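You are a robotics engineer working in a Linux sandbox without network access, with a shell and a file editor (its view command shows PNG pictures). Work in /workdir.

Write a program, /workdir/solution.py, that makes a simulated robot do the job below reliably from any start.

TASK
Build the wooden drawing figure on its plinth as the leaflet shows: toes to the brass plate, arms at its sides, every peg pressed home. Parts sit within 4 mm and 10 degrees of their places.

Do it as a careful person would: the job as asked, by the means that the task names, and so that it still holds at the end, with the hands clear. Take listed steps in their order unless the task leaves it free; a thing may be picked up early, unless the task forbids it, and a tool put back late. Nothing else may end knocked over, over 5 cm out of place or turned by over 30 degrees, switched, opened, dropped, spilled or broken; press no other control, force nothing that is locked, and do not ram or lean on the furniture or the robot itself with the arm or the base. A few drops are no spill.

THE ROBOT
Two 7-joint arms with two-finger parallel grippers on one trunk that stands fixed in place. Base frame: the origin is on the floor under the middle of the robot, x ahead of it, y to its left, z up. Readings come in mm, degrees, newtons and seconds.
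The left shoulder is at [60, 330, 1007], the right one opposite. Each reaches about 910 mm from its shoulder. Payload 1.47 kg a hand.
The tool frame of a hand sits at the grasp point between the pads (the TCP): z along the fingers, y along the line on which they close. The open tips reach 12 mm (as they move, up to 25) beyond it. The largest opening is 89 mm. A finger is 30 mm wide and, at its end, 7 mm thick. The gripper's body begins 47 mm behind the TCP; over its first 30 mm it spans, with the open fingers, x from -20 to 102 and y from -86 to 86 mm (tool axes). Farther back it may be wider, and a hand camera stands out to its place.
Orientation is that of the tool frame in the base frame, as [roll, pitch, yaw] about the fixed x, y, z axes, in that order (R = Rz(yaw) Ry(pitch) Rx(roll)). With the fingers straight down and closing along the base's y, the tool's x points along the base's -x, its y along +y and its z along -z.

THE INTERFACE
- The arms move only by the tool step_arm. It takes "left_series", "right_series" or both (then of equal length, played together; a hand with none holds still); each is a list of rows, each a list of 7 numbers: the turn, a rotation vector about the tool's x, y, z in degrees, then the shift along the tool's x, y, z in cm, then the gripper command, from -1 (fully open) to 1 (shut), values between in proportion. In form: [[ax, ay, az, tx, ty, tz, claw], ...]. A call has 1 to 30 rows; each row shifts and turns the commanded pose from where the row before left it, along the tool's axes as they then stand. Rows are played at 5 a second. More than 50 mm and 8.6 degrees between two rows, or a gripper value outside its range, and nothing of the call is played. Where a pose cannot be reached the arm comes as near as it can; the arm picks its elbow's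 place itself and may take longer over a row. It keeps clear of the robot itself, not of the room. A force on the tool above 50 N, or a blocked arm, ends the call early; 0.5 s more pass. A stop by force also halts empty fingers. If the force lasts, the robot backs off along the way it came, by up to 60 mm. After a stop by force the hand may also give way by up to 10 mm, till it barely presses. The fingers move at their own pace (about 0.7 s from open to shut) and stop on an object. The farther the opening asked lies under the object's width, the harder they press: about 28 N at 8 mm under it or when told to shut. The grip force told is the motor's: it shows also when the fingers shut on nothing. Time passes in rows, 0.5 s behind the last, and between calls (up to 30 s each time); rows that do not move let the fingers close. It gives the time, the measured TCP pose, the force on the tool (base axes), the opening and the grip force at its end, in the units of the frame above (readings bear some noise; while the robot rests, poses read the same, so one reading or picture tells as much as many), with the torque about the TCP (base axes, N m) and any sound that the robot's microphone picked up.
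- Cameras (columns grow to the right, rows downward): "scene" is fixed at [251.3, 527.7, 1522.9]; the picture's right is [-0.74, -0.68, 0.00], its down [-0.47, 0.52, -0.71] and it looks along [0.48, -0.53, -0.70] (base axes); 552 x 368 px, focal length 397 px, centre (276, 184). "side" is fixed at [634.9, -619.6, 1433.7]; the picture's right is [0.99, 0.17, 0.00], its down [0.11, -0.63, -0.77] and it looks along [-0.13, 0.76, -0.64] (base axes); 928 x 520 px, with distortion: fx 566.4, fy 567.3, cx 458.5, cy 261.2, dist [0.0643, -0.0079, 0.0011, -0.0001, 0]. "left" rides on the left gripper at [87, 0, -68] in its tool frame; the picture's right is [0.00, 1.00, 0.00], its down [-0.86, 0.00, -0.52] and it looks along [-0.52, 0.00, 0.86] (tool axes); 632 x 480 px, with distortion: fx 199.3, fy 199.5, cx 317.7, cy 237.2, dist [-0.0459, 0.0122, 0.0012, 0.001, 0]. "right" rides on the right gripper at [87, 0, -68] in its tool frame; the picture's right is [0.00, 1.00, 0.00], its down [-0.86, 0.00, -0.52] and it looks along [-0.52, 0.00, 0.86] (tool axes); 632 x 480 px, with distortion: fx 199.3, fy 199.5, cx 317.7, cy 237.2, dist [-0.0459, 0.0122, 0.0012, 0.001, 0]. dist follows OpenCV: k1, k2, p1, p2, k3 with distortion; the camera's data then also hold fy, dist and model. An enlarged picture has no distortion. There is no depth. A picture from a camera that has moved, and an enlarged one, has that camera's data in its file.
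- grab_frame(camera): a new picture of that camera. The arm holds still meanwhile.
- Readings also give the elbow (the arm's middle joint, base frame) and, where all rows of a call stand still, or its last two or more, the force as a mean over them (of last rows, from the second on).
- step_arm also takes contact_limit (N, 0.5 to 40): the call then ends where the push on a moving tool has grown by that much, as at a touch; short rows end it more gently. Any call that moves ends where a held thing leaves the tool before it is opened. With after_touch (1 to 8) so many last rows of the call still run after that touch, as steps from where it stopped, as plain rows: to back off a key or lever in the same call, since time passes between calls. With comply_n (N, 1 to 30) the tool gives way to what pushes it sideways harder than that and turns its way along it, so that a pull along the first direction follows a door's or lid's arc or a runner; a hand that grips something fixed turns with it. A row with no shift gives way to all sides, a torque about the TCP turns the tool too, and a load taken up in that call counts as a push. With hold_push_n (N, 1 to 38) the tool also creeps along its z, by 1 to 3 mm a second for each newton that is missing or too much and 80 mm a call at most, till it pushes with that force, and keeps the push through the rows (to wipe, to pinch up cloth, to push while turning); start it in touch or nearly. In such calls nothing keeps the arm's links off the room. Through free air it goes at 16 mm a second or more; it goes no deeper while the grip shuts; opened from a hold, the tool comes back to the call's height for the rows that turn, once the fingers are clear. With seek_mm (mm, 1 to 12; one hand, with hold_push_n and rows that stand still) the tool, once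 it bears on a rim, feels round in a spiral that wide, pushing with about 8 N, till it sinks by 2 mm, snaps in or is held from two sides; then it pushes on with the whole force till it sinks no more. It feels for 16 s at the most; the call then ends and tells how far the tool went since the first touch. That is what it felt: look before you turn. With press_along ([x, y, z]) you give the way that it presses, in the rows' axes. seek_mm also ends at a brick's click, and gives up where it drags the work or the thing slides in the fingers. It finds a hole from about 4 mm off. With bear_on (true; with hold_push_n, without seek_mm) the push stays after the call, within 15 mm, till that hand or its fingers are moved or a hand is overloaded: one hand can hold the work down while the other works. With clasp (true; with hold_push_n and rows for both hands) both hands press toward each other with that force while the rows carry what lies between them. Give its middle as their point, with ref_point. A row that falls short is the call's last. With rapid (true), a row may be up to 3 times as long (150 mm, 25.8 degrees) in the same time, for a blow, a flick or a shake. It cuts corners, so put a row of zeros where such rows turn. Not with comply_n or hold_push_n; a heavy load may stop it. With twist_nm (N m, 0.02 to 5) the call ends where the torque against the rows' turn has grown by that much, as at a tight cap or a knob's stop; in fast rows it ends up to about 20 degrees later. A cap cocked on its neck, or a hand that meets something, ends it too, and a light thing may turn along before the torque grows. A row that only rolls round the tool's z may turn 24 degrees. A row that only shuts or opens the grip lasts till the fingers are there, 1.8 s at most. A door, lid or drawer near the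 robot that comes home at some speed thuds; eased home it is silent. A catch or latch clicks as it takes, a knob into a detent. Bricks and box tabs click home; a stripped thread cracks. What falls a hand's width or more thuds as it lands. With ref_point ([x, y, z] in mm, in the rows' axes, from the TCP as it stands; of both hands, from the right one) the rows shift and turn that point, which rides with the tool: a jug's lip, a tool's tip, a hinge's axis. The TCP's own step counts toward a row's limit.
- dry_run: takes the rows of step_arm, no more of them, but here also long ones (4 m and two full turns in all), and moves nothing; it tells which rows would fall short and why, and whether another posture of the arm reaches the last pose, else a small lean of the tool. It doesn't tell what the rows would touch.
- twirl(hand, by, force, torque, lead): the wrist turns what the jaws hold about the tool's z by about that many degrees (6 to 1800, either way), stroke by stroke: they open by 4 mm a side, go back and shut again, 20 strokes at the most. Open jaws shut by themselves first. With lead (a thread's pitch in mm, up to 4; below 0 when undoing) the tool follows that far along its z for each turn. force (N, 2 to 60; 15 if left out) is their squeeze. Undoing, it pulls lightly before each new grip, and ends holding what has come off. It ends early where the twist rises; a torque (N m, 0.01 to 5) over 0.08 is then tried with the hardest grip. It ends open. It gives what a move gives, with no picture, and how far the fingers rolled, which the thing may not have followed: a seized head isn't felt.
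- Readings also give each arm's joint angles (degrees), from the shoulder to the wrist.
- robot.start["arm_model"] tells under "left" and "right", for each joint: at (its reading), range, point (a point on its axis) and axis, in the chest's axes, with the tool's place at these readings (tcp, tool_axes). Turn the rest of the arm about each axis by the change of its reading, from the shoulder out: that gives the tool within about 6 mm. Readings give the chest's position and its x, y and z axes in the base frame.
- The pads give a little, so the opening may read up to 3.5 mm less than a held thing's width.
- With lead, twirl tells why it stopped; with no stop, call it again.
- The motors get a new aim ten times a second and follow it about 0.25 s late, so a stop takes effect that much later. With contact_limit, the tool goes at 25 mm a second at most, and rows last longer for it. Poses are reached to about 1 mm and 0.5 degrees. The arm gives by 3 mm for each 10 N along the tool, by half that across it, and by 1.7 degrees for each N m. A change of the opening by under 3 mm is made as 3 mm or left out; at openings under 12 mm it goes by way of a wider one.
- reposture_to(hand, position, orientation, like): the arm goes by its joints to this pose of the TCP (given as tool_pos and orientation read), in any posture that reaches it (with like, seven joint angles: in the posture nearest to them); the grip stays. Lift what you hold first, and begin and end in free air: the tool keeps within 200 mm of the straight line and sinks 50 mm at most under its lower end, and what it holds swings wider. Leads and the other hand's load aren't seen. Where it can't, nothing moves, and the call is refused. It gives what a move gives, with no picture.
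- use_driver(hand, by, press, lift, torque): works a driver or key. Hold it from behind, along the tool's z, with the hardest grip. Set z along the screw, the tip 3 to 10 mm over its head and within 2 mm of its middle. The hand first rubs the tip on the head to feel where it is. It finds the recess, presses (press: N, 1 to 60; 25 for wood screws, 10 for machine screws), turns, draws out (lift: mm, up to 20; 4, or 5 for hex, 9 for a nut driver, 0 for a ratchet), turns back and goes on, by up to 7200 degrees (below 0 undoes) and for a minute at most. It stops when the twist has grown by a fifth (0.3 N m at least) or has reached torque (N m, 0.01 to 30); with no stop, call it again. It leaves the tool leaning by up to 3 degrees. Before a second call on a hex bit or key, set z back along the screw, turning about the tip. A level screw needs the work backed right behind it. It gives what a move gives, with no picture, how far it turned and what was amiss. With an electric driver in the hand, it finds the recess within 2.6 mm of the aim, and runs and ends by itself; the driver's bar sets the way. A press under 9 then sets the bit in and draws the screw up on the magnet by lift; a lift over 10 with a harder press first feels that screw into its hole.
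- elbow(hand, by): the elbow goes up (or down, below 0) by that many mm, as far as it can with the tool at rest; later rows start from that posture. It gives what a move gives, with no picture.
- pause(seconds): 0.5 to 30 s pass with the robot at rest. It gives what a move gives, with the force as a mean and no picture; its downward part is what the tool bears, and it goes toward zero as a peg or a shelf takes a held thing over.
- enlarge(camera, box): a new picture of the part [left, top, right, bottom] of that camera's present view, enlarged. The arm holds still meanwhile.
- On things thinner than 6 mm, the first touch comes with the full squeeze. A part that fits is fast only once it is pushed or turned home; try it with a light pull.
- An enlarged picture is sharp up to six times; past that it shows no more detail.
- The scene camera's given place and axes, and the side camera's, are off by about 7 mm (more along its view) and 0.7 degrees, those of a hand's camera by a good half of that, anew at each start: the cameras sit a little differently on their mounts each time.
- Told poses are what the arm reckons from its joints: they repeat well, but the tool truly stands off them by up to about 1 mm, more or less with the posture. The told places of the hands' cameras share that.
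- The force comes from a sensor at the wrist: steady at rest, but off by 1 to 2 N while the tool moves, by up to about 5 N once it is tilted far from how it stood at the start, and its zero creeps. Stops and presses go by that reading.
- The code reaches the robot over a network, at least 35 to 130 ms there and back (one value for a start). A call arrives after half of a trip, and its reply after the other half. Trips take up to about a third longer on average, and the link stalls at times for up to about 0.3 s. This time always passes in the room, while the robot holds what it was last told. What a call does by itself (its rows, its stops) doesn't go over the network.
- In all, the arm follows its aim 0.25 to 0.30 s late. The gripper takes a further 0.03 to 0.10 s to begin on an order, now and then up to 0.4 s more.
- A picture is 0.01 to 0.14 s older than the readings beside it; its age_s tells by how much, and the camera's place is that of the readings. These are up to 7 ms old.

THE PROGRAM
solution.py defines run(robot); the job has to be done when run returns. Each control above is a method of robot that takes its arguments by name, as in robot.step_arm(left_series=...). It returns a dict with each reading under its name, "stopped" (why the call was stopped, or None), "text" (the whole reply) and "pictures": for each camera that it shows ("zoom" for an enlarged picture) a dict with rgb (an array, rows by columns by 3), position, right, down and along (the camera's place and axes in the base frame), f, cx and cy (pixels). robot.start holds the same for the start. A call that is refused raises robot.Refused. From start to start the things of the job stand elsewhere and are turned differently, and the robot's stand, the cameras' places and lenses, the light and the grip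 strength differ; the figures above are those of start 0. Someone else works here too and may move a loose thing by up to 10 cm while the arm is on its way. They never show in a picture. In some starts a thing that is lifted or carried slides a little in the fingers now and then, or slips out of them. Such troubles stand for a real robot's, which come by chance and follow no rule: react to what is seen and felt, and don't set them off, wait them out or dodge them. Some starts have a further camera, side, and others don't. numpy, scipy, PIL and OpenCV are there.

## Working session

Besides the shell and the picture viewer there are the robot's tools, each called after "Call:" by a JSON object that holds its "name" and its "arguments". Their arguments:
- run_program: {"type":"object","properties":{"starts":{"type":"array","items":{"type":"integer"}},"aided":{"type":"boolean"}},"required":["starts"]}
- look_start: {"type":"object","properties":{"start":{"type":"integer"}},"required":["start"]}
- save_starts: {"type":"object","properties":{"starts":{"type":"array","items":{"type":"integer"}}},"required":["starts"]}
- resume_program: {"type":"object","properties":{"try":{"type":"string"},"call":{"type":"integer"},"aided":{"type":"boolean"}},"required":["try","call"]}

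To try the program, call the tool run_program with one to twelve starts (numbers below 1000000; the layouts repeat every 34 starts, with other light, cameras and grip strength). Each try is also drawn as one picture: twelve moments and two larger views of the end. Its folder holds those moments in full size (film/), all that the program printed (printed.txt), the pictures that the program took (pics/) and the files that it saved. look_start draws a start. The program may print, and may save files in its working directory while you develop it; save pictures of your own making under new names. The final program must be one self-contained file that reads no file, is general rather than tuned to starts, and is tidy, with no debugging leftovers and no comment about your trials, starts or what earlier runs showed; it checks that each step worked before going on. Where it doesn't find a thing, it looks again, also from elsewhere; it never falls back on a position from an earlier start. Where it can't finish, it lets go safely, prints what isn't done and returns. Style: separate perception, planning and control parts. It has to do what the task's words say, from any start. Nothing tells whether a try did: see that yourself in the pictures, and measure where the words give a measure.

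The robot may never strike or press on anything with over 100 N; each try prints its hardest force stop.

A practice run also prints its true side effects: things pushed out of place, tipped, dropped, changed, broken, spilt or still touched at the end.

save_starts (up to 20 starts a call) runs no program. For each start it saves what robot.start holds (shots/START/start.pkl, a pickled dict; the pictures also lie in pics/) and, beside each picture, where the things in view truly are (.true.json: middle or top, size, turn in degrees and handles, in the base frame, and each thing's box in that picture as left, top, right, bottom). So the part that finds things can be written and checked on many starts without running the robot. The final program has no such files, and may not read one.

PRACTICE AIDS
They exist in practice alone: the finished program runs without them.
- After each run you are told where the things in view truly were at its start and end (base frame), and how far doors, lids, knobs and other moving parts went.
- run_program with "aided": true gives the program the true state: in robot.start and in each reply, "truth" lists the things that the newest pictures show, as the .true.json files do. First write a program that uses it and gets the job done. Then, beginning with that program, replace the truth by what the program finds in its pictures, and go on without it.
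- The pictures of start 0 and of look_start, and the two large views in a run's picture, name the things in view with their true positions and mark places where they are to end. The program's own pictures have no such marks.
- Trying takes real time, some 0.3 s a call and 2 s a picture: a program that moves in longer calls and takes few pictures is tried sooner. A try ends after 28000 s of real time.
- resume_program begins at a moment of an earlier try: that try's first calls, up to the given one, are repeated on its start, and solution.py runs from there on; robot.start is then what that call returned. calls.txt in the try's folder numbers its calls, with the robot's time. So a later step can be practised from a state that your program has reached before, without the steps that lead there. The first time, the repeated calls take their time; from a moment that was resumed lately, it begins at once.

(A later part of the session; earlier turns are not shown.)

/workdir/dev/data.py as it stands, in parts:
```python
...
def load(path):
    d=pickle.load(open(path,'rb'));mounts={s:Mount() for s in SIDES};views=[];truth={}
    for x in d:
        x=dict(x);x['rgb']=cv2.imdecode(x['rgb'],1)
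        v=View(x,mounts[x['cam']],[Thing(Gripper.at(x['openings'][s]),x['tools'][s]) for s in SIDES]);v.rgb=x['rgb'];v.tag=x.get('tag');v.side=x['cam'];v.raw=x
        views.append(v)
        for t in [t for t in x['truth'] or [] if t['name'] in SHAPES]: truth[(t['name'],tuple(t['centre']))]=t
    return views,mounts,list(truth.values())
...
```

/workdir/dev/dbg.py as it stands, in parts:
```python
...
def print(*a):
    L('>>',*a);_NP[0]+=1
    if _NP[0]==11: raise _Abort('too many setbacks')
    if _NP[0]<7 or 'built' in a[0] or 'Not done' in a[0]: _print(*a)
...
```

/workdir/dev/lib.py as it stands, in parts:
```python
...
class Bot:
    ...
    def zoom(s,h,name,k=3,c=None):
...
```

Call:
{"name": "run_program", "arguments": {"starts": [2057,2058,2059,2060,2061,2062,2063,2064,2065,2066,2067,2068]}}

```text
start 2057: the program ran to its end; ended at 1619 s after 1234 calls; force stops 0; side effects: none; picture: runs/049_start2057/film.png
truly, at the start (base frame, mm): figure plinth middle [638.0, 59.0, 749.0], turned 102.0 degrees; wooden pelvis middle [659.0, -124.0, 770.0], turned -88.0 degrees; wooden arm middle [725.0, -133.0, 840.0], turned 92.0 degrees; wooden arm middle [727.0, -192.0, 840.0], turned -88.0 degrees; wooden foot middle [601.0, 278.0, 764.0], turned -89.0 degrees; wooden shin middle [660.0, 279.0, 785.0], turned -89.0 degrees; wooden thigh middle [715.0, 281.0, 786.0], turned -89.0 degrees; wooden foot middle [554.0, 218.0, 749.0], turned 92.0 degrees; wooden shin middle [684.0, 341.0, 749.0], turned 61.0 degrees; wooden thigh middle [662.0, 199.0, 786.0], turned -89.0 degrees; waist ball middle [600.0, -111.0, 763.0], turned -88.0 degrees; wooden chest piece middle [708.0, -281.0, 754.0], turned -86.0 degrees; wooden neck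 middle [553.0, -199.0, 747.0], turned 155.0 degrees; wooden head middle [603.0, -221.0, 771.0], turned -88.0 degrees; leg board middle [661.0, 239.0, 748.0], turned -89.0 degrees; trunk board middle [660.0, -164.0, 821.0], turned -88.0 degrees
truly, at the end (base frame, mm): figure plinth middle [638.0, 59.0, 749.0], turned 102.0 degrees; wooden pelvis middle [638.0, 59.0, 923.0], turned -77.0 degrees; wooden arm middle [632.0, 88.0, 956.0], turned 102.0 degrees; wooden arm middle [644.0, 30.0, 956.0], turned -77.0 degrees; wooden foot middle [652.0, 46.0, 765.0], turned 102.0 degrees; wooden shin middle [641.0, 43.0, 808.0], turned -121.0 degrees; wooden thigh middle [635.0, 75.0, 873.0], turned 176.0 degrees; wooden foot middle [645.0, 77.0, 765.0], turned 103.0 degrees; wooden shin middle [634.0, 75.0, 808.0], turned 132.0 degrees; wooden thigh middle [641.0, 43.0, 873.0], turned -107.0 degrees; waist ball middle [638.0, 59.0, 950.0], turned -123.0 degrees; wooden chest piece middle [638.0, 59.0, 991.0], turned -78.0 degrees; wooden neck middle [638.0, 59.0, 1022.0], turned 171.0 degrees; wooden head middle [638.0, 59.0, 1048.0], turned -64.0 degrees
The figure is built.

start 2058: the program ran to its end; ended at 1390 s after 1089 calls; force stops 0; side effects: none; picture: runs/049_start2058/film.png
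truly, at the start (base frame, mm): figure plinth middle [542.0, -13.0, 749.0], turned -122.0 degrees; wooden pelvis middle [567.0, -164.0, 770.0], turned -95.0 degrees; wooden arm middle [632.0, -180.0, 840.0], turned 85.0 degrees; wooden arm middle [628.0, -239.0, 840.0], turned -95.0 degrees; wooden foot middle [551.0, 300.0, 749.0], turned 22.0 degrees; wooden shin middle [463.0, 214.0, 749.0], turned -165.0 degrees; wooden thigh middle [626.0, 223.0, 786.0], turned -95.0 degrees; wooden foot middle [474.0, 107.0, 749.0], turned -30.0 degrees; wooden shin middle [430.0, 138.0, 749.0], turned -107.0 degrees; wooden thigh middle [564.0, 148.0, 786.0], turned -95.0 degrees; waist ball middle [511.0, -145.0, 763.0], turned -95.0 degrees; wooden chest piece middle [561.0, -249.0, 784.0], turned -95.0 degrees; wooden neck middle [469.0, -177.0, 747.0], turned 111.0 degrees; wooden head middle [502.0, -254.0, 771.0], turned -95.0 degrees; trunk board middle [564.0, -204.0, 821.0], turned -95.0 degrees; leg board middle [568.0, 188.0, 748.0], turned -95.0 degrees
truly, at the end (base frame, mm): figure plinth middle [542.0, -13.0, 749.0], turned -122.0 degrees; wooden pelvis middle [542.0, -13.0, 923.0], turned 59.0 degrees; wooden arm middle [558.0, 12.0, 956.0], turned 59.0 degrees; wooden arm middle [527.0, -39.0, 956.0], turned -122.0 degrees; wooden foot middle [541.0, 6.0, 765.0], turned -122.0 degrees; wooden shin middle [534.0, -27.0, 808.0], turned 178.0 degrees; wooden thigh middle [534.0, -27.0, 873.0], turned -167.0 degrees; wooden foot middle [524.0, -21.0, 765.0], turned -121.0 degrees; wooden shin middle [550.0, 1.0, 808.0], turned 85.0 degrees; wooden thigh middle [550.0, 1.0, 873.0], turned -122.0 degrees; waist ball middle [542.0, -13.0, 950.0], turned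 43.0 degrees; wooden chest piece middle [542.0, -13.0, 991.0], turned -121.0 degrees; wooden neck middle [542.0, -13.0, 1022.0], turned 179.0 degrees; wooden head middle [542.0, -13.0, 1048.0], turned -90.0 degrees; trunk board middle [564.0, -204.0, 821.0], turned -94.0 degrees
The figure is built.

start 2059: the program ran to its end; ended at 1490 s after 1096 calls; force stops 0; side effects: none; picture: runs/049_start2059/film.png
truly, at the start (base frame, mm): figure plinth middle [713.0, -86.0, 749.0], turned -93.0 degrees; wooden pelvis middle [665.0, -210.0, 770.0], turned -90.0 degrees; wooden arm middle [731.0, -220.0, 840.0], turned 90.0 degrees; wooden arm middle [731.0, -280.0, 840.0], turned -90.0 degrees; wooden foot middle [606.0, 170.0, 764.0], turned -90.0 degrees; wooden shin middle [580.0, 230.0, 749.0], turned 101.0 degrees; wooden thigh middle [720.0, 170.0, 786.0], turned -90.0 degrees; wooden foot middle [606.0, 90.0, 764.0], turned -90.0 degrees; wooden shin middle [661.0, 246.0, 749.0], turned 87.0 degrees; wooden thigh middle [615.0, 23.0, 752.0], turned -75.0 degrees; waist ball middle [551.0, -144.0, 755.0], turned -179.0 degrees; wooden chest piece middle [711.0, -348.0, 766.0], turned -19.0 degrees; wooden neck middle [562.0, -219.0, 747.0], turned 96.0 degrees; wooden head middle [607.0, -305.0, 771.0], turned -90.0 degrees; leg board middle [665.0, 130.0, 748.0], turned -90.0 degrees; trunk board middle [665.0, -250.0, 821.0], turned -90.0 degrees
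truly, at the end (base frame, mm): figure plinth middle [712.0, -86.0, 749.0], turned -93.0 degrees; wooden pelvis middle [712.0, -85.0, 923.0], turned 87.0 degrees; wooden arm middle [714.0, -55.0, 956.0], turned 86.0 degrees; wooden arm middle [710.0, -115.0, 956.0], turned -93.0 degrees; wooden foot middle [702.0, -69.0, 765.0], turned -93.0 degrees; wooden shin middle [711.0, -102.0, 808.0], turned -153.0 degrees; wooden thigh middle [713.0, -70.0, 873.0], turned -109.0 degrees; wooden foot middle [700.0, -101.0, 765.0], turned -94.0 degrees; wooden shin middle [713.0, -70.0, 808.0], turned -87.0 degrees; wooden thigh middle [711.0, -102.0, 873.0], turned 56.0 degrees; waist ball middle [712.0, -85.0, 950.0], turned 129.0 degrees; wooden chest piece middle [712.0, -85.0, 991.0], turned 87.0 degrees; wooden neck middle [712.0, -85.0, 1022.0], turned -146.0 degrees; wooden head middle [712.0, -86.0, 1048.0], turned -63.0 degrees
The figure is built.

start 2060: the program ran to its end; ended at 1409 s after 1102 calls; force stops 0; side effects: none; picture: runs/049_start2060/film.png
truly, at the start (base frame, mm): figure plinth middle [663.0, -69.0, 749.0], turned -100.0 degrees; wooden pelvis middle [676.0, -207.0, 770.0], turned -92.0 degrees; wooden arm middle [741.0, -220.0, 840.0], turned 88.0 degrees; wooden arm middle [739.0, -279.0, 840.0], turned -92.0 degrees; wooden foot middle [749.0, 242.0, 749.0], turned -46.0 degrees; wooden shin middle [665.0, 170.0, 785.0], turned -90.0 degrees; wooden thigh middle [768.0, 159.0, 752.0], turned -48.0 degrees; wooden foot middle [606.0, 90.0, 764.0], turned -90.0 degrees; wooden shin middle [720.0, 90.0, 785.0], turned -90.0 degrees; wooden thigh middle [667.0, 239.0, 752.0], turned 93.0 degrees; waist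 ball middle [618.0, -190.0, 763.0], turned -92.0 degrees; wooden chest piece middle [693.0, -345.0, 766.0], turned 7.0 degrees; wooden neck middle [616.0, -245.0, 760.0], turned -92.0 degrees; wooden head middle [614.0, -300.0, 771.0], turned -92.0 degrees
truly, at the end (base frame, mm): figure plinth middle [663.0, -69.0, 749.0], turned -100.0 degrees; wooden pelvis middle [663.0, -69.0, 923.0], turned 80.0 degrees; wooden arm middle [668.0, -40.0, 956.0], turned 80.0 degrees; wooden arm middle [658.0, -99.0, 956.0], turned -99.0 degrees; wooden foot middle [649.0, -83.0, 765.0], turned -101.0 degrees; wooden shin middle [666.0, -54.0, 808.0], turned -115.0 degrees; wooden thigh middle [660.0, -85.0, 873.0], turned 117.0 degrees; wooden foot middle [655.0, -51.0, 765.0], turned -102.0 degrees; wooden shin middle [660.0, -85.0, 808.0], turned -41.0 degrees; wooden thigh middle [666.0, -53.0, 873.0], turned 34.0 degrees; waist ball middle [663.0, -69.0, 950.0], turned 80.0 degrees; wooden chest piece middle [663.0, -69.0, 991.0], turned 80.0 degrees; wooden neck middle [663.0, -69.0, 1022.0], turned -70.0 degrees; wooden head middle [663.0, -69.0, 1048.0], turned -56.0 degrees
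The figure is built.

start 2061: the program ran to its end; ended at 1662 s after 1214 calls; force stops 0; side effects: none; picture: runs/049_start2061/film.png
truly, at the start (base frame, mm): figure plinth middle [635.0, 66.0, 749.0], turned -174.0 degrees; wooden pelvis middle [615.0, -67.0, 770.0], turned -87.0 degrees; wooden arm middle [682.0, -74.0, 840.0], turned 93.0 degrees; wooden arm middle [686.0, -133.0, 840.0], turned -87.0 degrees; wooden foot middle [691.0, 375.0, 749.0], turned -170.0 degrees; wooden shin middle [615.0, 320.0, 785.0], turned -90.0 degrees; wooden thigh middle [670.0, 320.0, 786.0], turned -90.0 degrees; wooden foot middle [556.0, 240.0, 764.0], turned -90.0 degrees; wooden shin middle [670.0, 240.0, 785.0], turned -90.0 degrees; wooden thigh middle [615.0, 240.0, 786.0], turned -90.0 degrees; waist ball middle [557.0, -56.0, 763.0], turned -87.0 degrees; wooden chest piece middle [634.0, -174.0, 771.0], turned -133.0 degrees; wooden neck middle [560.0, -111.0, 760.0], turned -87.0 degrees; wooden head middle [563.0, -165.0, 771.0], turned -87.0 degrees; trunk board middle [618.0, -107.0, 821.0], turned -87.0 degrees; leg board middle [615.0, 280.0, 748.0], turned -90.0 degrees
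truly, at the end (base frame, mm): figure plinth middle [635.0, 66.0, 749.0], turned -174.0 degrees; wooden pelvis middle [635.0, 66.0, 923.0], turned 6.0 degrees; wooden arm middle [665.0, 70.0, 956.0], turned 7.0 degrees; wooden arm middle [606.0, 63.0, 956.0], turned -175.0 degrees; wooden foot middle [618.0, 75.0, 765.0], turned -174.0 degrees; wooden shin middle [651.0, 68.0, 808.0], turned -112.0 degrees; wooden thigh middle [619.0, 64.0, 873.0], turned -55.0 degrees; wooden foot middle [650.0, 79.0, 765.0], turned -174.0 degrees; wooden shin middle [619.0, 64.0, 808.0], turned -38.0 degrees; wooden thigh middle [651.0, 68.0, 873.0], turned -98.0 degrees; waist ball middle [635.0, 66.0, 950.0], turned 50.0 degrees; wooden chest piece middle [635.0, 66.0, 991.0], turned -173.0 degrees; wooden neck middle [635.0, 66.0, 1022.0], turned 50.0 degrees; wooden head middle [635.0, 66.0, 1048.0], turned -73.0 degrees
foot: the left hand was held up: stopped in row 4 (left hand): the held thing left the tool; the commanded pose is now the measured one
The figure is built.

start 2062: the program ran to its end; ended at 1674 s after 1251 calls; force stops 0; side effects: none; picture: runs/049_start2062/film.png
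truly, at the start (base frame, mm): figure plinth middle [656.0, -81.0, 749.0], turned -87.0 degrees; wooden pelvis middle [616.0, -211.0, 770.0], turned -88.0 degrees; wooden arm middle [682.0, -219.0, 840.0], turned 92.0 degrees; wooden arm middle [684.0, -278.0, 840.0], turned -88.0 degrees; wooden foot middle [612.0, 241.0, 749.0], turned 22.0 degrees; wooden shin middle [531.0, 35.0, 749.0], turned 48.0 degrees; wooden thigh middle [670.0, 170.0, 786.0], turned -90.0 degrees; wooden foot middle [502.0, 116.0, 749.0], turned 136.0 degrees; wooden shin middle [670.0, 90.0, 785.0], turned -90.0 degrees; wooden thigh middle [615.0, 90.0, 786.0], turned -90.0 degrees; waist ball middle [558.0, -198.0, 763.0], turned -88.0 degrees; wooden chest piece middle [653.0, -358.0, 754.0], turned -78.0 degrees; wooden neck middle [560.0, -253.0, 760.0], turned -88.0 degrees; wooden head middle [561.0, -308.0, 771.0], turned -88.0 degrees; trunk board middle [617.0, -251.0, 821.0], turned -88.0 degrees; leg board middle [615.0, 130.0, 748.0], turned -90.0 degrees
truly, at the end (base frame, mm): figure plinth middle [656.0, -81.0, 749.0], turned -87.0 degrees; wooden pelvis middle [656.0, -81.0, 923.0], turned 93.0 degrees; wooden arm middle [654.0, -51.0, 956.0], turned 94.0 degrees; wooden arm middle [658.0, -111.0, 956.0], turned -87.0 degrees; wooden foot middle [646.0, -98.0, 765.0], turned -86.0 degrees; wooden shin middle [655.0, -65.0, 808.0], turned 139.0 degrees; wooden thigh middle [655.0, -65.0, 873.0], turned -133.0 degrees; wooden foot middle [644.0, -66.0, 765.0], turned -86.0 degrees; wooden shin middle [657.0, -97.0, 808.0], turned -102.0 degrees; wooden thigh middle [657.0, -97.0, 873.0], turned -116.0 degrees; waist ball middle [656.0, -81.0, 950.0], turned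 -72.0 degrees; wooden chest piece middle [656.0, -81.0, 991.0], turned -87.0 degrees; wooden neck middle [656.0, -81.0, 1022.0], turned -87.0 degrees; wooden head middle [656.0, -81.0, 1048.0], turned -70.0 degrees
arm: the right hand was held up: stopped in row 3 (right hand): the held thing left the tool; the commanded pose is now the measured one
The figure is built.

start 2063: the program ran to its end; ended at 1480 s after 1176 calls; force stops 0; side effects: none; picture: runs/049_start2063/film.png
truly, at the start (base frame, mm): figure plinth middle [704.0, -13.0, 749.0], turned -88.0 degrees; wooden pelvis middle [665.0, -160.0, 770.0], turned -90.0 degrees; wooden arm middle [731.0, -170.0, 840.0], turned 90.0 degrees; wooden arm middle [731.0, -230.0, 840.0], turned -90.0 degrees; wooden foot middle [606.0, 220.0, 764.0], turned -90.0 degrees; wooden shin middle [665.0, 220.0, 785.0], turned -90.0 degrees; wooden thigh middle [720.0, 220.0, 786.0], turned -90.0 degrees; wooden foot middle [576.0, 276.0, 750.0], turned 111.0 degrees; wooden shin middle [591.0, 80.0, 749.0], turned 101.0 degrees; wooden thigh middle [733.0, 285.0, 752.0], turned 98.0 degrees; waist ball middle [534.0, -106.0, 754.0], turned -65.0 degrees; wooden chest piece middle [682.0, -311.0, 754.0], turned 84.0 degrees; wooden neck middle [607.0, -200.0, 760.0], turned -90.0 degrees; wooden head middle [607.0, -255.0, 771.0], turned -90.0 degrees
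truly, at the end (base frame, mm): figure plinth middle [703.0, -13.0, 749.0], turned -88.0 degrees; wooden pelvis middle [703.0, -13.0, 923.0], turned 93.0 degrees; wooden arm middle [702.0, 17.0, 956.0], turned 92.0 degrees; wooden arm middle [705.0, -43.0, 957.0], turned -87.0 degrees; wooden foot middle [693.0, -29.0, 765.0], turned -89.0 degrees; wooden shin middle [704.0, -29.0, 808.0], turned -103.0 degrees; wooden thigh middle [704.0, -29.0, 873.0], turned -103.0 degrees; wooden foot middle [692.0, 2.0, 765.0], turned -88.0 degrees; wooden shin middle [703.0, 3.0, 808.0], turned 108.0 degrees; wooden thigh middle [703.0, 3.0, 873.0], turned 122.0 degrees; waist ball middle [703.0, -13.0, 950.0], turned -76.0 degrees; wooden chest piece middle [703.0, -13.0, 991.0], turned 92.0 degrees; wooden neck middle [703.0, -13.0, 1022.0], turned -73.0 degrees; wooden head middle [703.0, -13.0, 1048.0], turned -73.0 degrees
The figure is built.

start 2064: the program ran to its end; ended at 2073 s after 1545 calls; force stops 0; side effects: none; picture: runs/049_start2064/film.png
truly, at the start (base frame, mm): figure plinth middle [551.0, 86.0, 749.0], turned -11.0 degrees; wooden pelvis middle [568.0, -69.0, 770.0], turned -86.0 degrees; wooden arm middle [635.0, -76.0, 840.0], turned 94.0 degrees; wooden arm middle [638.0, -135.0, 840.0], turned -86.0 degrees; wooden foot middle [518.0, 412.0, 749.0], turned 85.0 degrees; wooden shin middle [565.0, 320.0, 785.0], turned -90.0 degrees; wooden thigh middle [620.0, 320.0, 786.0], turned -90.0 degrees; wooden foot middle [506.0, 240.0, 764.0], turned -90.0 degrees; wooden shin middle [645.0, 381.0, 749.0], turned 69.0 degrees; wooden thigh middle [565.0, 240.0, 786.0], turned -90.0 degrees; waist ball middle [461.0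, -100.0, 754.0], turned -37.0 degrees; wooden chest piece middle [620.0, -227.0, 754.0], turned 110.0 degrees; wooden neck middle [533.0, -17.0, 747.0], turned -91.0 degrees; wooden head middle [516.0, -168.0, 771.0], turned -86.0 degrees; trunk board middle [571.0, -109.0, 821.0], turned -86.0 degrees
truly, at the end (base frame, mm): figure plinth middle [551.0, 86.0, 749.0], turned -11.0 degrees; wooden pelvis middle [551.0, 86.0, 923.0], turned -11.0 degrees; wooden arm middle [581.0, 81.0, 956.0], turned -11.0 degrees; wooden arm middle [522.0, 92.0, 956.0], turned 169.0 degrees; wooden foot middle [534.0, 79.0, 765.0], turned -11.0 degrees; wooden shin middle [567.0, 83.0, 808.0], turned -131.0 degrees; wooden thigh middle [536.0, 89.0, 873.0], turned -55.0 degrees; wooden foot middle [565.0, 72.0, 765.0], turned -11.0 degrees; wooden shin middle [536.0, 89.0, 808.0], turned -156.0 degrees; wooden thigh middle [567.0, 83.0, 873.0], turned -101.0 degrees; waist ball middle [551.0, 86.0, 950.0], turned 1.0 degrees; wooden chest piece middle [551.0, 86.0, 991.0], turned 170.0 degrees; wooden neck middle [551.0, 86.0, 1022.0], turned -178.0 degrees; wooden head middle [551.0, 86.0, 1048.0], turned -56.0 degrees; leg board middle [563.0, 280.0, 748.0], turned -89.0 degrees
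shin: the fingers did not take it as planned
neck: it can't be lined up with its hole
The figure is built.

start 2065: the program ran to its end; ended at 1323 s after 1081 calls; force stops 0; side effects: none; picture: runs/049_start2065/film.png
truly, at the start (base frame, mm): figure plinth middle [609.0, -108.0, 749.0], turned -152.0 degrees; wooden pelvis middle [597.0, -266.0, 770.0], turned -78.0 degrees; wooden arm middle [664.0, -263.0, 840.0], turned 102.0 degrees; wooden arm middle [675.0, -321.0, 840.0], turned -78.0 degrees; wooden foot middle [662.0, 176.0, 749.0], turned -165.0 degrees; wooden shin middle [618.0, 119.0, 785.0], turned -90.0 degrees; wooden thigh middle [728.0, 114.0, 752.0], turned 6.0 degrees; wooden foot middle [541.0, 140.0, 764.0], turned 83.0 degrees; wooden shin middle [673.0, 39.0, 785.0], turned -90.0 degrees; wooden thigh middle [478.0, 72.0, 752.0], turned 60.0 degrees; waist ball middle [537.0, -263.0, 763.0], turned -78.0 degrees; wooden chest piece middle [614.0, -349.0, 784.0], turned -78.0 degrees; wooden neck middle [548.0, -317.0, 760.0], turned -78.0 degrees; wooden head middle [559.0, -371.0, 771.0], turned -78.0 degrees; leg board middle [618.0, 79.0, 748.0], turned -90.0 degrees; figure leaflet middle [834.0, 78.0, 873.0], turned -90.0 degrees
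truly, at the end (base frame, mm): figure plinth middle [609.0, -108.0, 749.0], turned -152.0 degrees; wooden pelvis middle [609.0, -108.0, 923.0], turned 28.0 degrees; wooden arm middle [636.0, -94.0, 956.0], turned 28.0 degrees; wooden arm middle [583.0, -121.0, 956.0], turned -152.0 degrees; wooden foot middle [590.0, -106.0, 765.0], turned -152.0 degrees; wooden shin middle [623.0, -100.0, 808.0], turned -108.0 degrees; wooden thigh middle [595.0, -115.0, 873.0], turned -18.0 degrees; wooden foot middle [618.0, -91.0, 765.0], turned -152.0 degrees; wooden shin middle [595.0, -115.0, 808.0], turned -77.0 degrees; wooden thigh middle [623.0, -100.0, 873.0], turned -49.0 degrees; waist ball middle [609.0, -108.0, 950.0], turned -108.0 degrees; wooden chest piece middle [609.0, -108.0, 991.0], turned -153.0 degrees; wooden neck middle [609.0, -107.0, 1022.0], turned 123.0 degrees; wooden head middle [609.0, -108.0, 1048.0], turned -76.0 degrees; trunk board middle [605.0, -305.0, 821.0], turned -78.0 degrees
The figure is built.

start 2066: the program ran to its end; ended at 1568 s after 1205 calls; force stops 0; side effects: none; picture: runs/049_start2066/film.png
truly, at the start (base frame, mm): figure plinth middle [705.0, -63.0, 749.0], turned -97.0 degrees; wooden pelvis middle [650.0, -211.0, 770.0], turned -89.0 degrees; wooden arm middle [716.0, -220.0, 840.0], turned 91.0 degrees; wooden arm middle [717.0, -279.0, 840.0], turned -89.0 degrees; wooden foot middle [606.0, 170.0, 764.0], turned -90.0 degrees; wooden shin middle [716.0, 235.0, 749.0], turned 98.0 degrees; wooden thigh middle [773.0, 153.0, 752.0], turned 3.0 degrees; wooden foot middle [567.0, 123.0, 749.0], turned 150.0 degrees; wooden shin middle [720.0, 90.0, 785.0], turned -90.0 degrees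; wooden thigh middle [665.0, 90.0, 786.0], turned -90.0 degrees; waist ball middle [564.0, -75.0, 751.0], turned -6.0 degrees; wooden chest piece middle [699.0, -348.0, 764.0], turned -60.0 degrees; wooden neck middle [593.0, -252.0, 760.0], turned -89.0 degrees; wooden head middle [594.0, -307.0, 771.0], turned -89.0 degrees; trunk board middle [651.0, -251.0, 821.0], turned -89.0 degrees; leg board middle [665.0, 130.0, 748.0], turned -90.0 degrees
truly, at the end (base frame, mm): figure plinth middle [705.0, -63.0, 749.0], turned -97.0 degrees; wooden pelvis middle [704.0, -63.0, 923.0], turned 83.0 degrees; wooden arm middle [708.0, -33.0, 956.0], turned 83.0 degrees; wooden arm middle [700.0, -92.0, 956.0], turned -97.0 degrees; wooden foot middle [696.0, -46.0, 765.0], turned -97.0 degrees; wooden shin middle [703.0, -79.0, 808.0], turned 174.0 degrees; wooden thigh middle [702.0, -79.0, 873.0], turned -18.0 degrees; wooden foot middle [692.0, -77.0, 765.0], turned -96.0 degrees; wooden shin middle [706.0, -47.0, 808.0], turned -97.0 degrees; wooden thigh middle [706.0, -47.0, 873.0], turned -97.0 degrees; waist ball middle [704.0, -63.0, 950.0], turned 50.0 degrees; wooden chest piece middle [704.0, -63.0, 991.0], turned 83.0 degrees; wooden neck middle [704.0, -63.0, 1022.0], turned -81.0 degrees; wooden head middle [704.0, -62.0, 1048.0], turned -60.0 degrees
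The figure is built.

start 2067: the program ran to its end; ended at 1996 s after 1493 calls; force stops 0; side effects: none; picture: runs/049_start2067/film.png
truly, at the start (base frame, mm): figure plinth middle [660.0, 23.0, 749.0], turned -83.0 degrees; wooden pelvis middle [615.0, -110.0, 770.0], turned -90.0 degrees; wooden arm middle [681.0, -120.0, 840.0], turned 90.0 degrees; wooden arm middle [681.0, -180.0, 840.0], turned -90.0 degrees; wooden foot middle [628.0, 327.0, 749.0], turned 18.0 degrees; wooden shin middle [615.0, 250.0, 785.0], turned -90.0 degrees; wooden thigh middle [670.0, 250.0, 786.0], turned -90.0 degrees; wooden foot middle [537.0, 223.0, 764.0], turned 68.0 degrees; wooden shin middle [670.0, 170.0, 785.0], turned -90.0 degrees; wooden thigh middle [615.0, 170.0, 786.0], turned -90.0 degrees; waist ball middle [557.0, -95.0, 763.0], turned -90.0 degrees; wooden chest piece middle [658.0, -260.0, 754.0], turned -80.0 degrees; wooden neck middle [522.0, -152.0, 751.0], turned -110.0 degrees; wooden head middle [557.0, -205.0, 771.0], turned -90.0 degrees; trunk board middle [615.0, -150.0, 821.0], turned -90.0 degrees; leg board middle [615.0, 210.0, 748.0], turned -90.0 degrees
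truly, at the end (base frame, mm): figure plinth middle [659.0, 22.0, 749.0], turned -83.0 degrees; wooden pelvis middle [660.0, 23.0, 923.0], turned 97.0 degrees; wooden arm middle [655.0, 52.0, 956.0], turned 99.0 degrees; wooden arm middle [664.0, -7.0, 956.0], turned -81.0 degrees; wooden foot middle [651.0, 5.0, 765.0], turned -82.0 degrees; wooden shin middle [661.0, 7.0, 808.0], turned -112.0 degrees; wooden thigh middle [657.0, 38.0, 873.0], turned -113.0 degrees; wooden foot middle [647.0, 37.0, 765.0], turned -83.0 degrees; wooden shin middle [657.0, 38.0, 808.0], turned -113.0 degrees; wooden thigh middle [661.0, 7.0, 873.0], turned -113.0 degrees; waist ball middle [660.0, 23.0, 950.0], turned -97.0 degrees; wooden chest piece middle [660.0, 23.0, 991.0], turned -83.0 degrees; wooden neck middle [660.0, 23.0, 1022.0], turned 137.0 degrees; wooden head middle [659.0, 23.0, 1048.0], turned -70.0 degrees
foot: the left arm was held up: stopped (left hand): the held thing left the tool; the commanded pose is now the measured one
neck: the right arm was held up: stopped (right hand): the held thing left the tool; the commanded pose is now the measured one
The figure is built.

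start 2068: the program ran to its end; ended at 1787 s after 1410 calls; force stops 0; side effects: none; picture: runs/049_start2068/film.png
truly, at the start (base frame, mm): figure plinth middle [543.0, 47.0, 749.0], turned 161.0 degrees; wooden pelvis middle [578.0, -106.0, 770.0], turned -91.0 degrees; wooden arm middle [644.0, -118.0, 840.0], turned 89.0 degrees; wooden arm middle [642.0, -177.0, 840.0], turned -91.0 degrees; wooden foot middle [597.0, 330.0, 749.0], turned -146.0 degrees; wooden shin middle [565.0, 270.0, 785.0], turned -90.0 degrees; wooden thigh middle [677.0, 281.0, 767.0], turned 78.0 degrees; wooden foot middle [463.0, 171.0, 749.0], turned 152.0 degrees; wooden shin middle [620.0, 190.0, 785.0], turned -90.0 degrees; wooden thigh middle [565.0, 190.0, 786.0], turned -90.0 degrees; waist ball middle [481.0, -95.0, 755.0], turned 164.0 degrees; wooden chest piece middle [621.0, -251.0, 763.0], turned -162.0 degrees; wooden neck middle [519.0, -145.0, 760.0], turned -91.0 degrees; wooden head middle [518.0, -200.0, 771.0], turned -91.0 degrees; leg board middle [565.0, 230.0, 748.0], turned -90.0 degrees; figure leaflet middle [782.0, 230.0, 873.0], turned -90.0 degrees
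truly, at the end (base frame, mm): figure plinth middle [542.0, 47.0, 749.0], turned 161.0 degrees; wooden pelvis middle [542.0, 47.0, 923.0], turned -19.0 degrees; wooden arm middle [571.0, 38.0, 956.0], turned -19.0 degrees; wooden arm middle [514.0, 57.0, 956.0], turned 162.0 degrees; wooden foot middle [531.0, 62.0, 765.0], turned 161.0 degrees; wooden shin middle [558.0, 42.0, 808.0], turned -109.0 degrees; wooden thigh middle [558.0, 42.0, 873.0], turned 38.0 degrees; wooden foot middle [561.0, 52.0, 765.0], turned 160.0 degrees; wooden shin middle [527.0, 52.0, 808.0], turned -124.0 degrees; wooden thigh middle [527.0, 52.0, 873.0], turned -96.0 degrees; waist ball middle [542.0, 47.0, 950.0], turned -169.0 degrees; wooden chest piece middle [542.0, 47.0, 991.0], turned 161.0 degrees; wooden neck middle [542.0, 47.0, 1022.0], turned -124.0 degrees; wooden head middle [542.0, 48.0, 1048.0], turned -73.0 degrees; leg board middle [565.0, 230.0, 748.0], turned -90.0 degrees
shin: the left arm was held up: stopped (left hand): the held thing left the tool; the commanded pose is now the measured one
The figure is built.
```

```bash
cd /workdir; ls runs/049_start2068/pics/*.png | sed 's/.*\///' | sort -n | tail -8; ls pics | head -30; ls pics | wc -l; ls dev; cmp solution.py final/v2.py && cmp solution.py runs/049_start2068/solution.py && echo same
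```

```text
1420_zoom.png
1428_zoom.png
1437_zoom.png
1439_zoom.png
1440_zoom.png
1448_zoom.png
1464_zoom.png
1465_zoom.png
a.png
b.png
m0.png
m1.png
t.png
5
base.py
c1.py
c2.py
c3.py
c5.py
c6.py
c7.py
c8.py
c9.py
calib.py
ctl0.py
data.py
dbg.py
e1.py
e10.py
e11.py
e2.py
e3.py
e4.py
e5.py
e6.py
e7.py
e8.py
e9.py
ed.py
fake.py
fitc.py
g1.py
h5.py
kin.py
kin0.py
lg.sh
lib.py
load.py
ly.py
lying.pkl
m1.py
m2.py
m3.py
mk.sh
mont.py
ov.py
p1.py
p2.py
p3.py
p4.py
p5.py
p6.py
p7.py
r1.py
r2.py
r3.py
r4.py
rect.py
res2.py
s10.py
s11.py
s12.py
s13.py
s14.py
s9.py
sb.sh
scenes.pkl
summ.py
t1.py
t2.py
t3.py
t4.py
t5.py
t6.py
truth.py
x1.py
x2.py
x3.py
x4.py
x5.py
x6.py
x7.py
x8.py
same
```

View /workdir/runs/049_start2068/film.png

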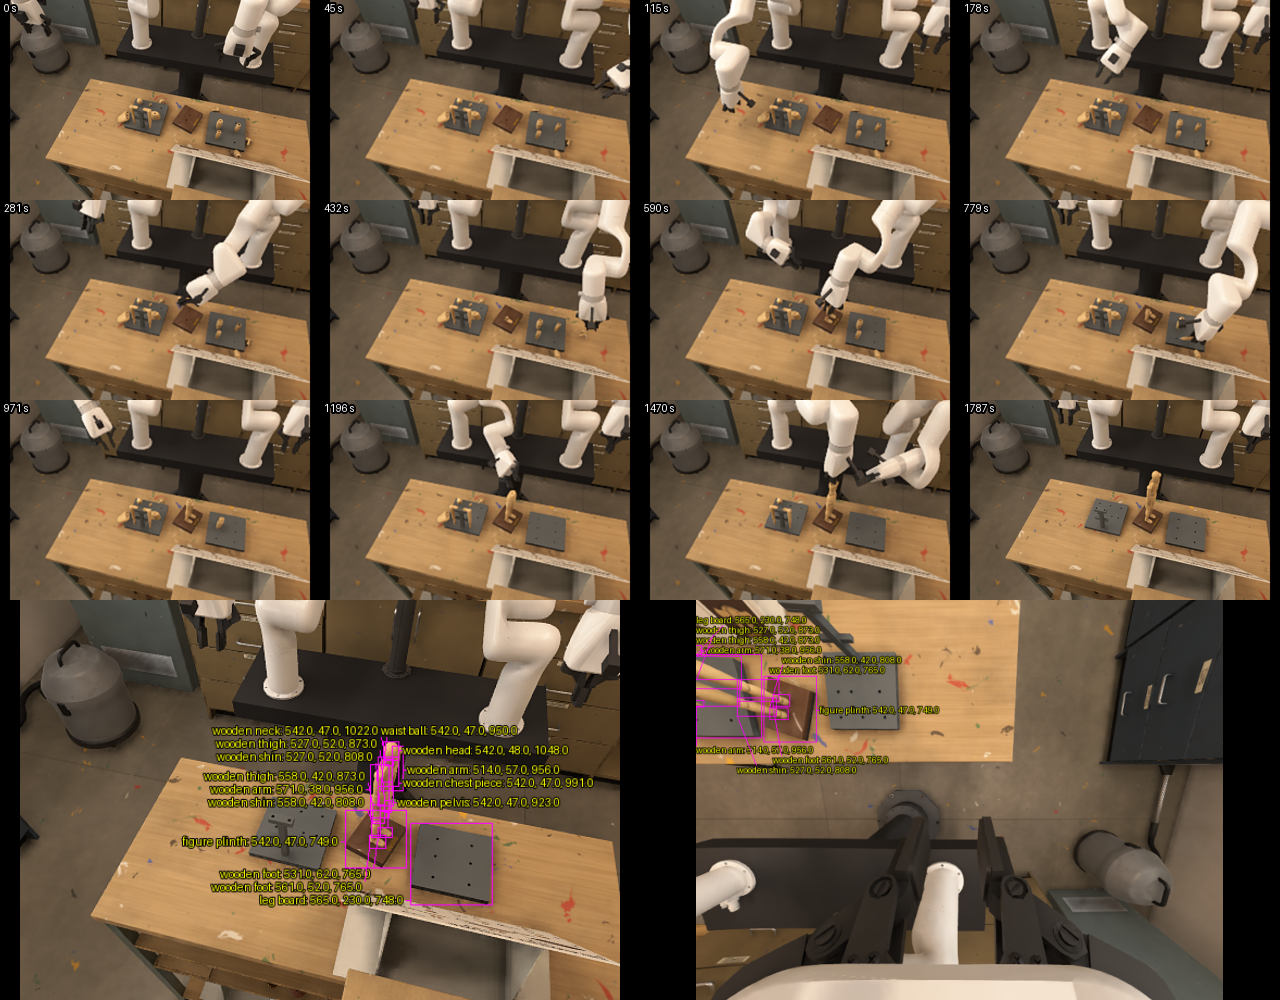

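```bash
cd /workdir; python3 - <<'EOF'
import cv2,glob,numpy as np,json
d='runs/049_start2068/pics/'
ims=[cv2.imread(d+n+'_zoom.png') for n in ('1420','1439','1464','1465')]
top=np.hstack([cv2.resize(i,(474,360)) for i in ims])
lf=[cv2.imread('pics/'+n) for n in ('a.png','b.png')]
print([i.shape for i in lf])
cv2.imwrite('/tmp/o.png',top)
fs=sorted(glob.glob('runs/00[0-9]_start*/pics/*zoom.png'));print(len(fs),fs[:5])
EOF
ls runs | head -12
```

```text
[(940, 1460, 3), (935, 1535, 3)]
108 ['runs/003_start0/pics/001_zoom.png', 'runs/003_start0/pics/002_zoom.png', 'runs/003_start0/pics/003_zoom.png', 'runs/003_start0/pics/004_zoom.png', 'runs/003_start0/pics/005_zoom.png']
003_start0
004_start11
005_start11
006_start14
007_start14
008_start14
009_start14
010_start48
011_start14
012_start48
013_start48
014_start48
```

View /tmp/o.png

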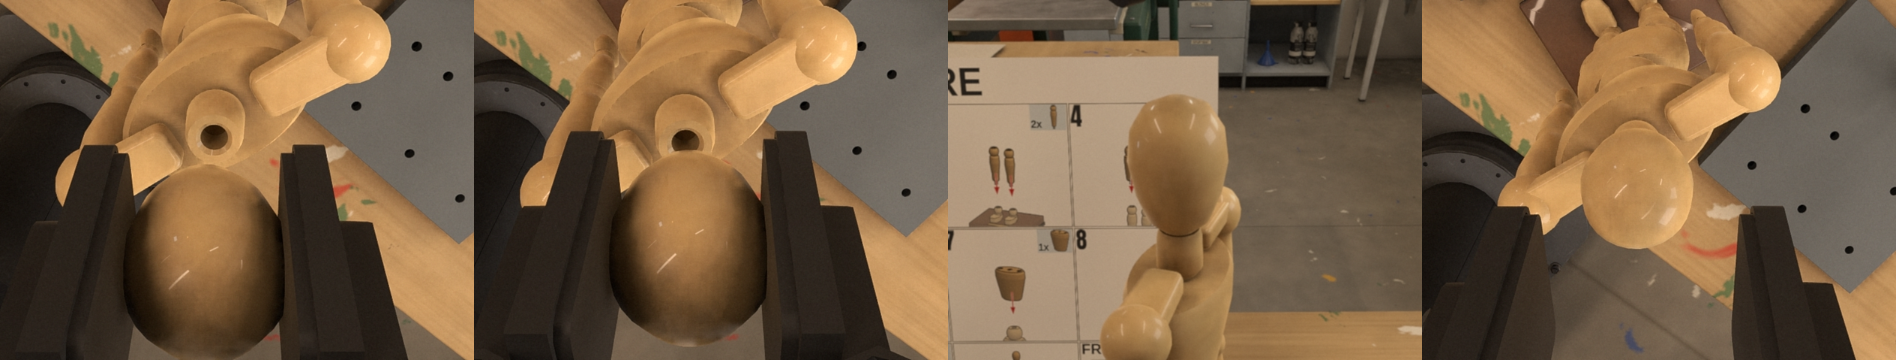

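```bash
cd /workdir; python3 - <<'EOF'
import json,glob,collections
seen=collections.defaultdict(collections.Counter)
fs=glob.glob('shots/*/pics/*.true.json')+glob.glob('shots/*/*.true.json')
print(len(fs)); print(open(fs[0]).read()[:700])
for f in fs:
    d=json.load(open(f))
    for t in (d if isinstance(d,list) else d.get('things',d.get('truth',[]))):
        seen[t.get('name')][tuple(round(x,1) for x in t.get('size',[]))]+=1
for k,v in seen.items(): print(k,v.most_common(3))
EOF
```

```text
136
{"time_s": 0.0, "things": [{"name": "figure plinth", "centre": [603.0, 95.0, 749.0], "size": [122.0, 102.0, 18.0], "yaw": 86.0, "tilt": 0, "foot_top_z": [740.0, 758.0], "box": [471, 285, 487, 291]}, {"name": "wooden pelvis", "centre": [592.0, -55.0, 770.0], "size": [55.0, 35.0, 42.0], "yaw": -74.0, "tilt": 0, "foot_top_z": [749.0, 791.0], "box": [499, 250, 508, 269]}, {"name": "wooden arm", "centre": [658.0, -46.0, 840.0], "size": [36.0, 19.0, 147.0], "yaw": 106.0, "tilt": 0, "foot_top_z": [767.0, 914.0], "box": [475, 209, 485, 236]}, {"name": "wooden arm", "centre": [675.0, -103.0, 840.0], "size": [36.0, 19.0, 147.0], "yaw": -74.0, "tilt": 0, "foot_top_z": [767.0, 914.0], "box": [485, 195, 
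figure plinth [((122.0, 102.0, 18.0), 136)]
wooden pelvis [((55.0, 35.0, 42.0), 136)]
wooden arm [((36.0, 19.0, 147.0), 272)]
wooden foot [((18.0, 38.0, 30.0), 272)]
wooden shin [((20.0, 20.0, 72.0), 272)]
wooden thigh [((26.0, 26.0, 74.0), 272)]
waist ball [((28.0, 28.0, 28.0), 136)]
wooden chest piece [((55.0, 33.0, 54.0), 136)]
wooden neck [((15.0, 15.0, 23.0), 136)]
wooden head [((28.0, 28.0, 45.0), 136)]
leg board [((170.0, 170.0, 17.0), 100)]
trunk board [((170.0, 170.0, 163.0), 92)]
figure leaflet [((420.0, 193.0, 265.0), 8)]
```

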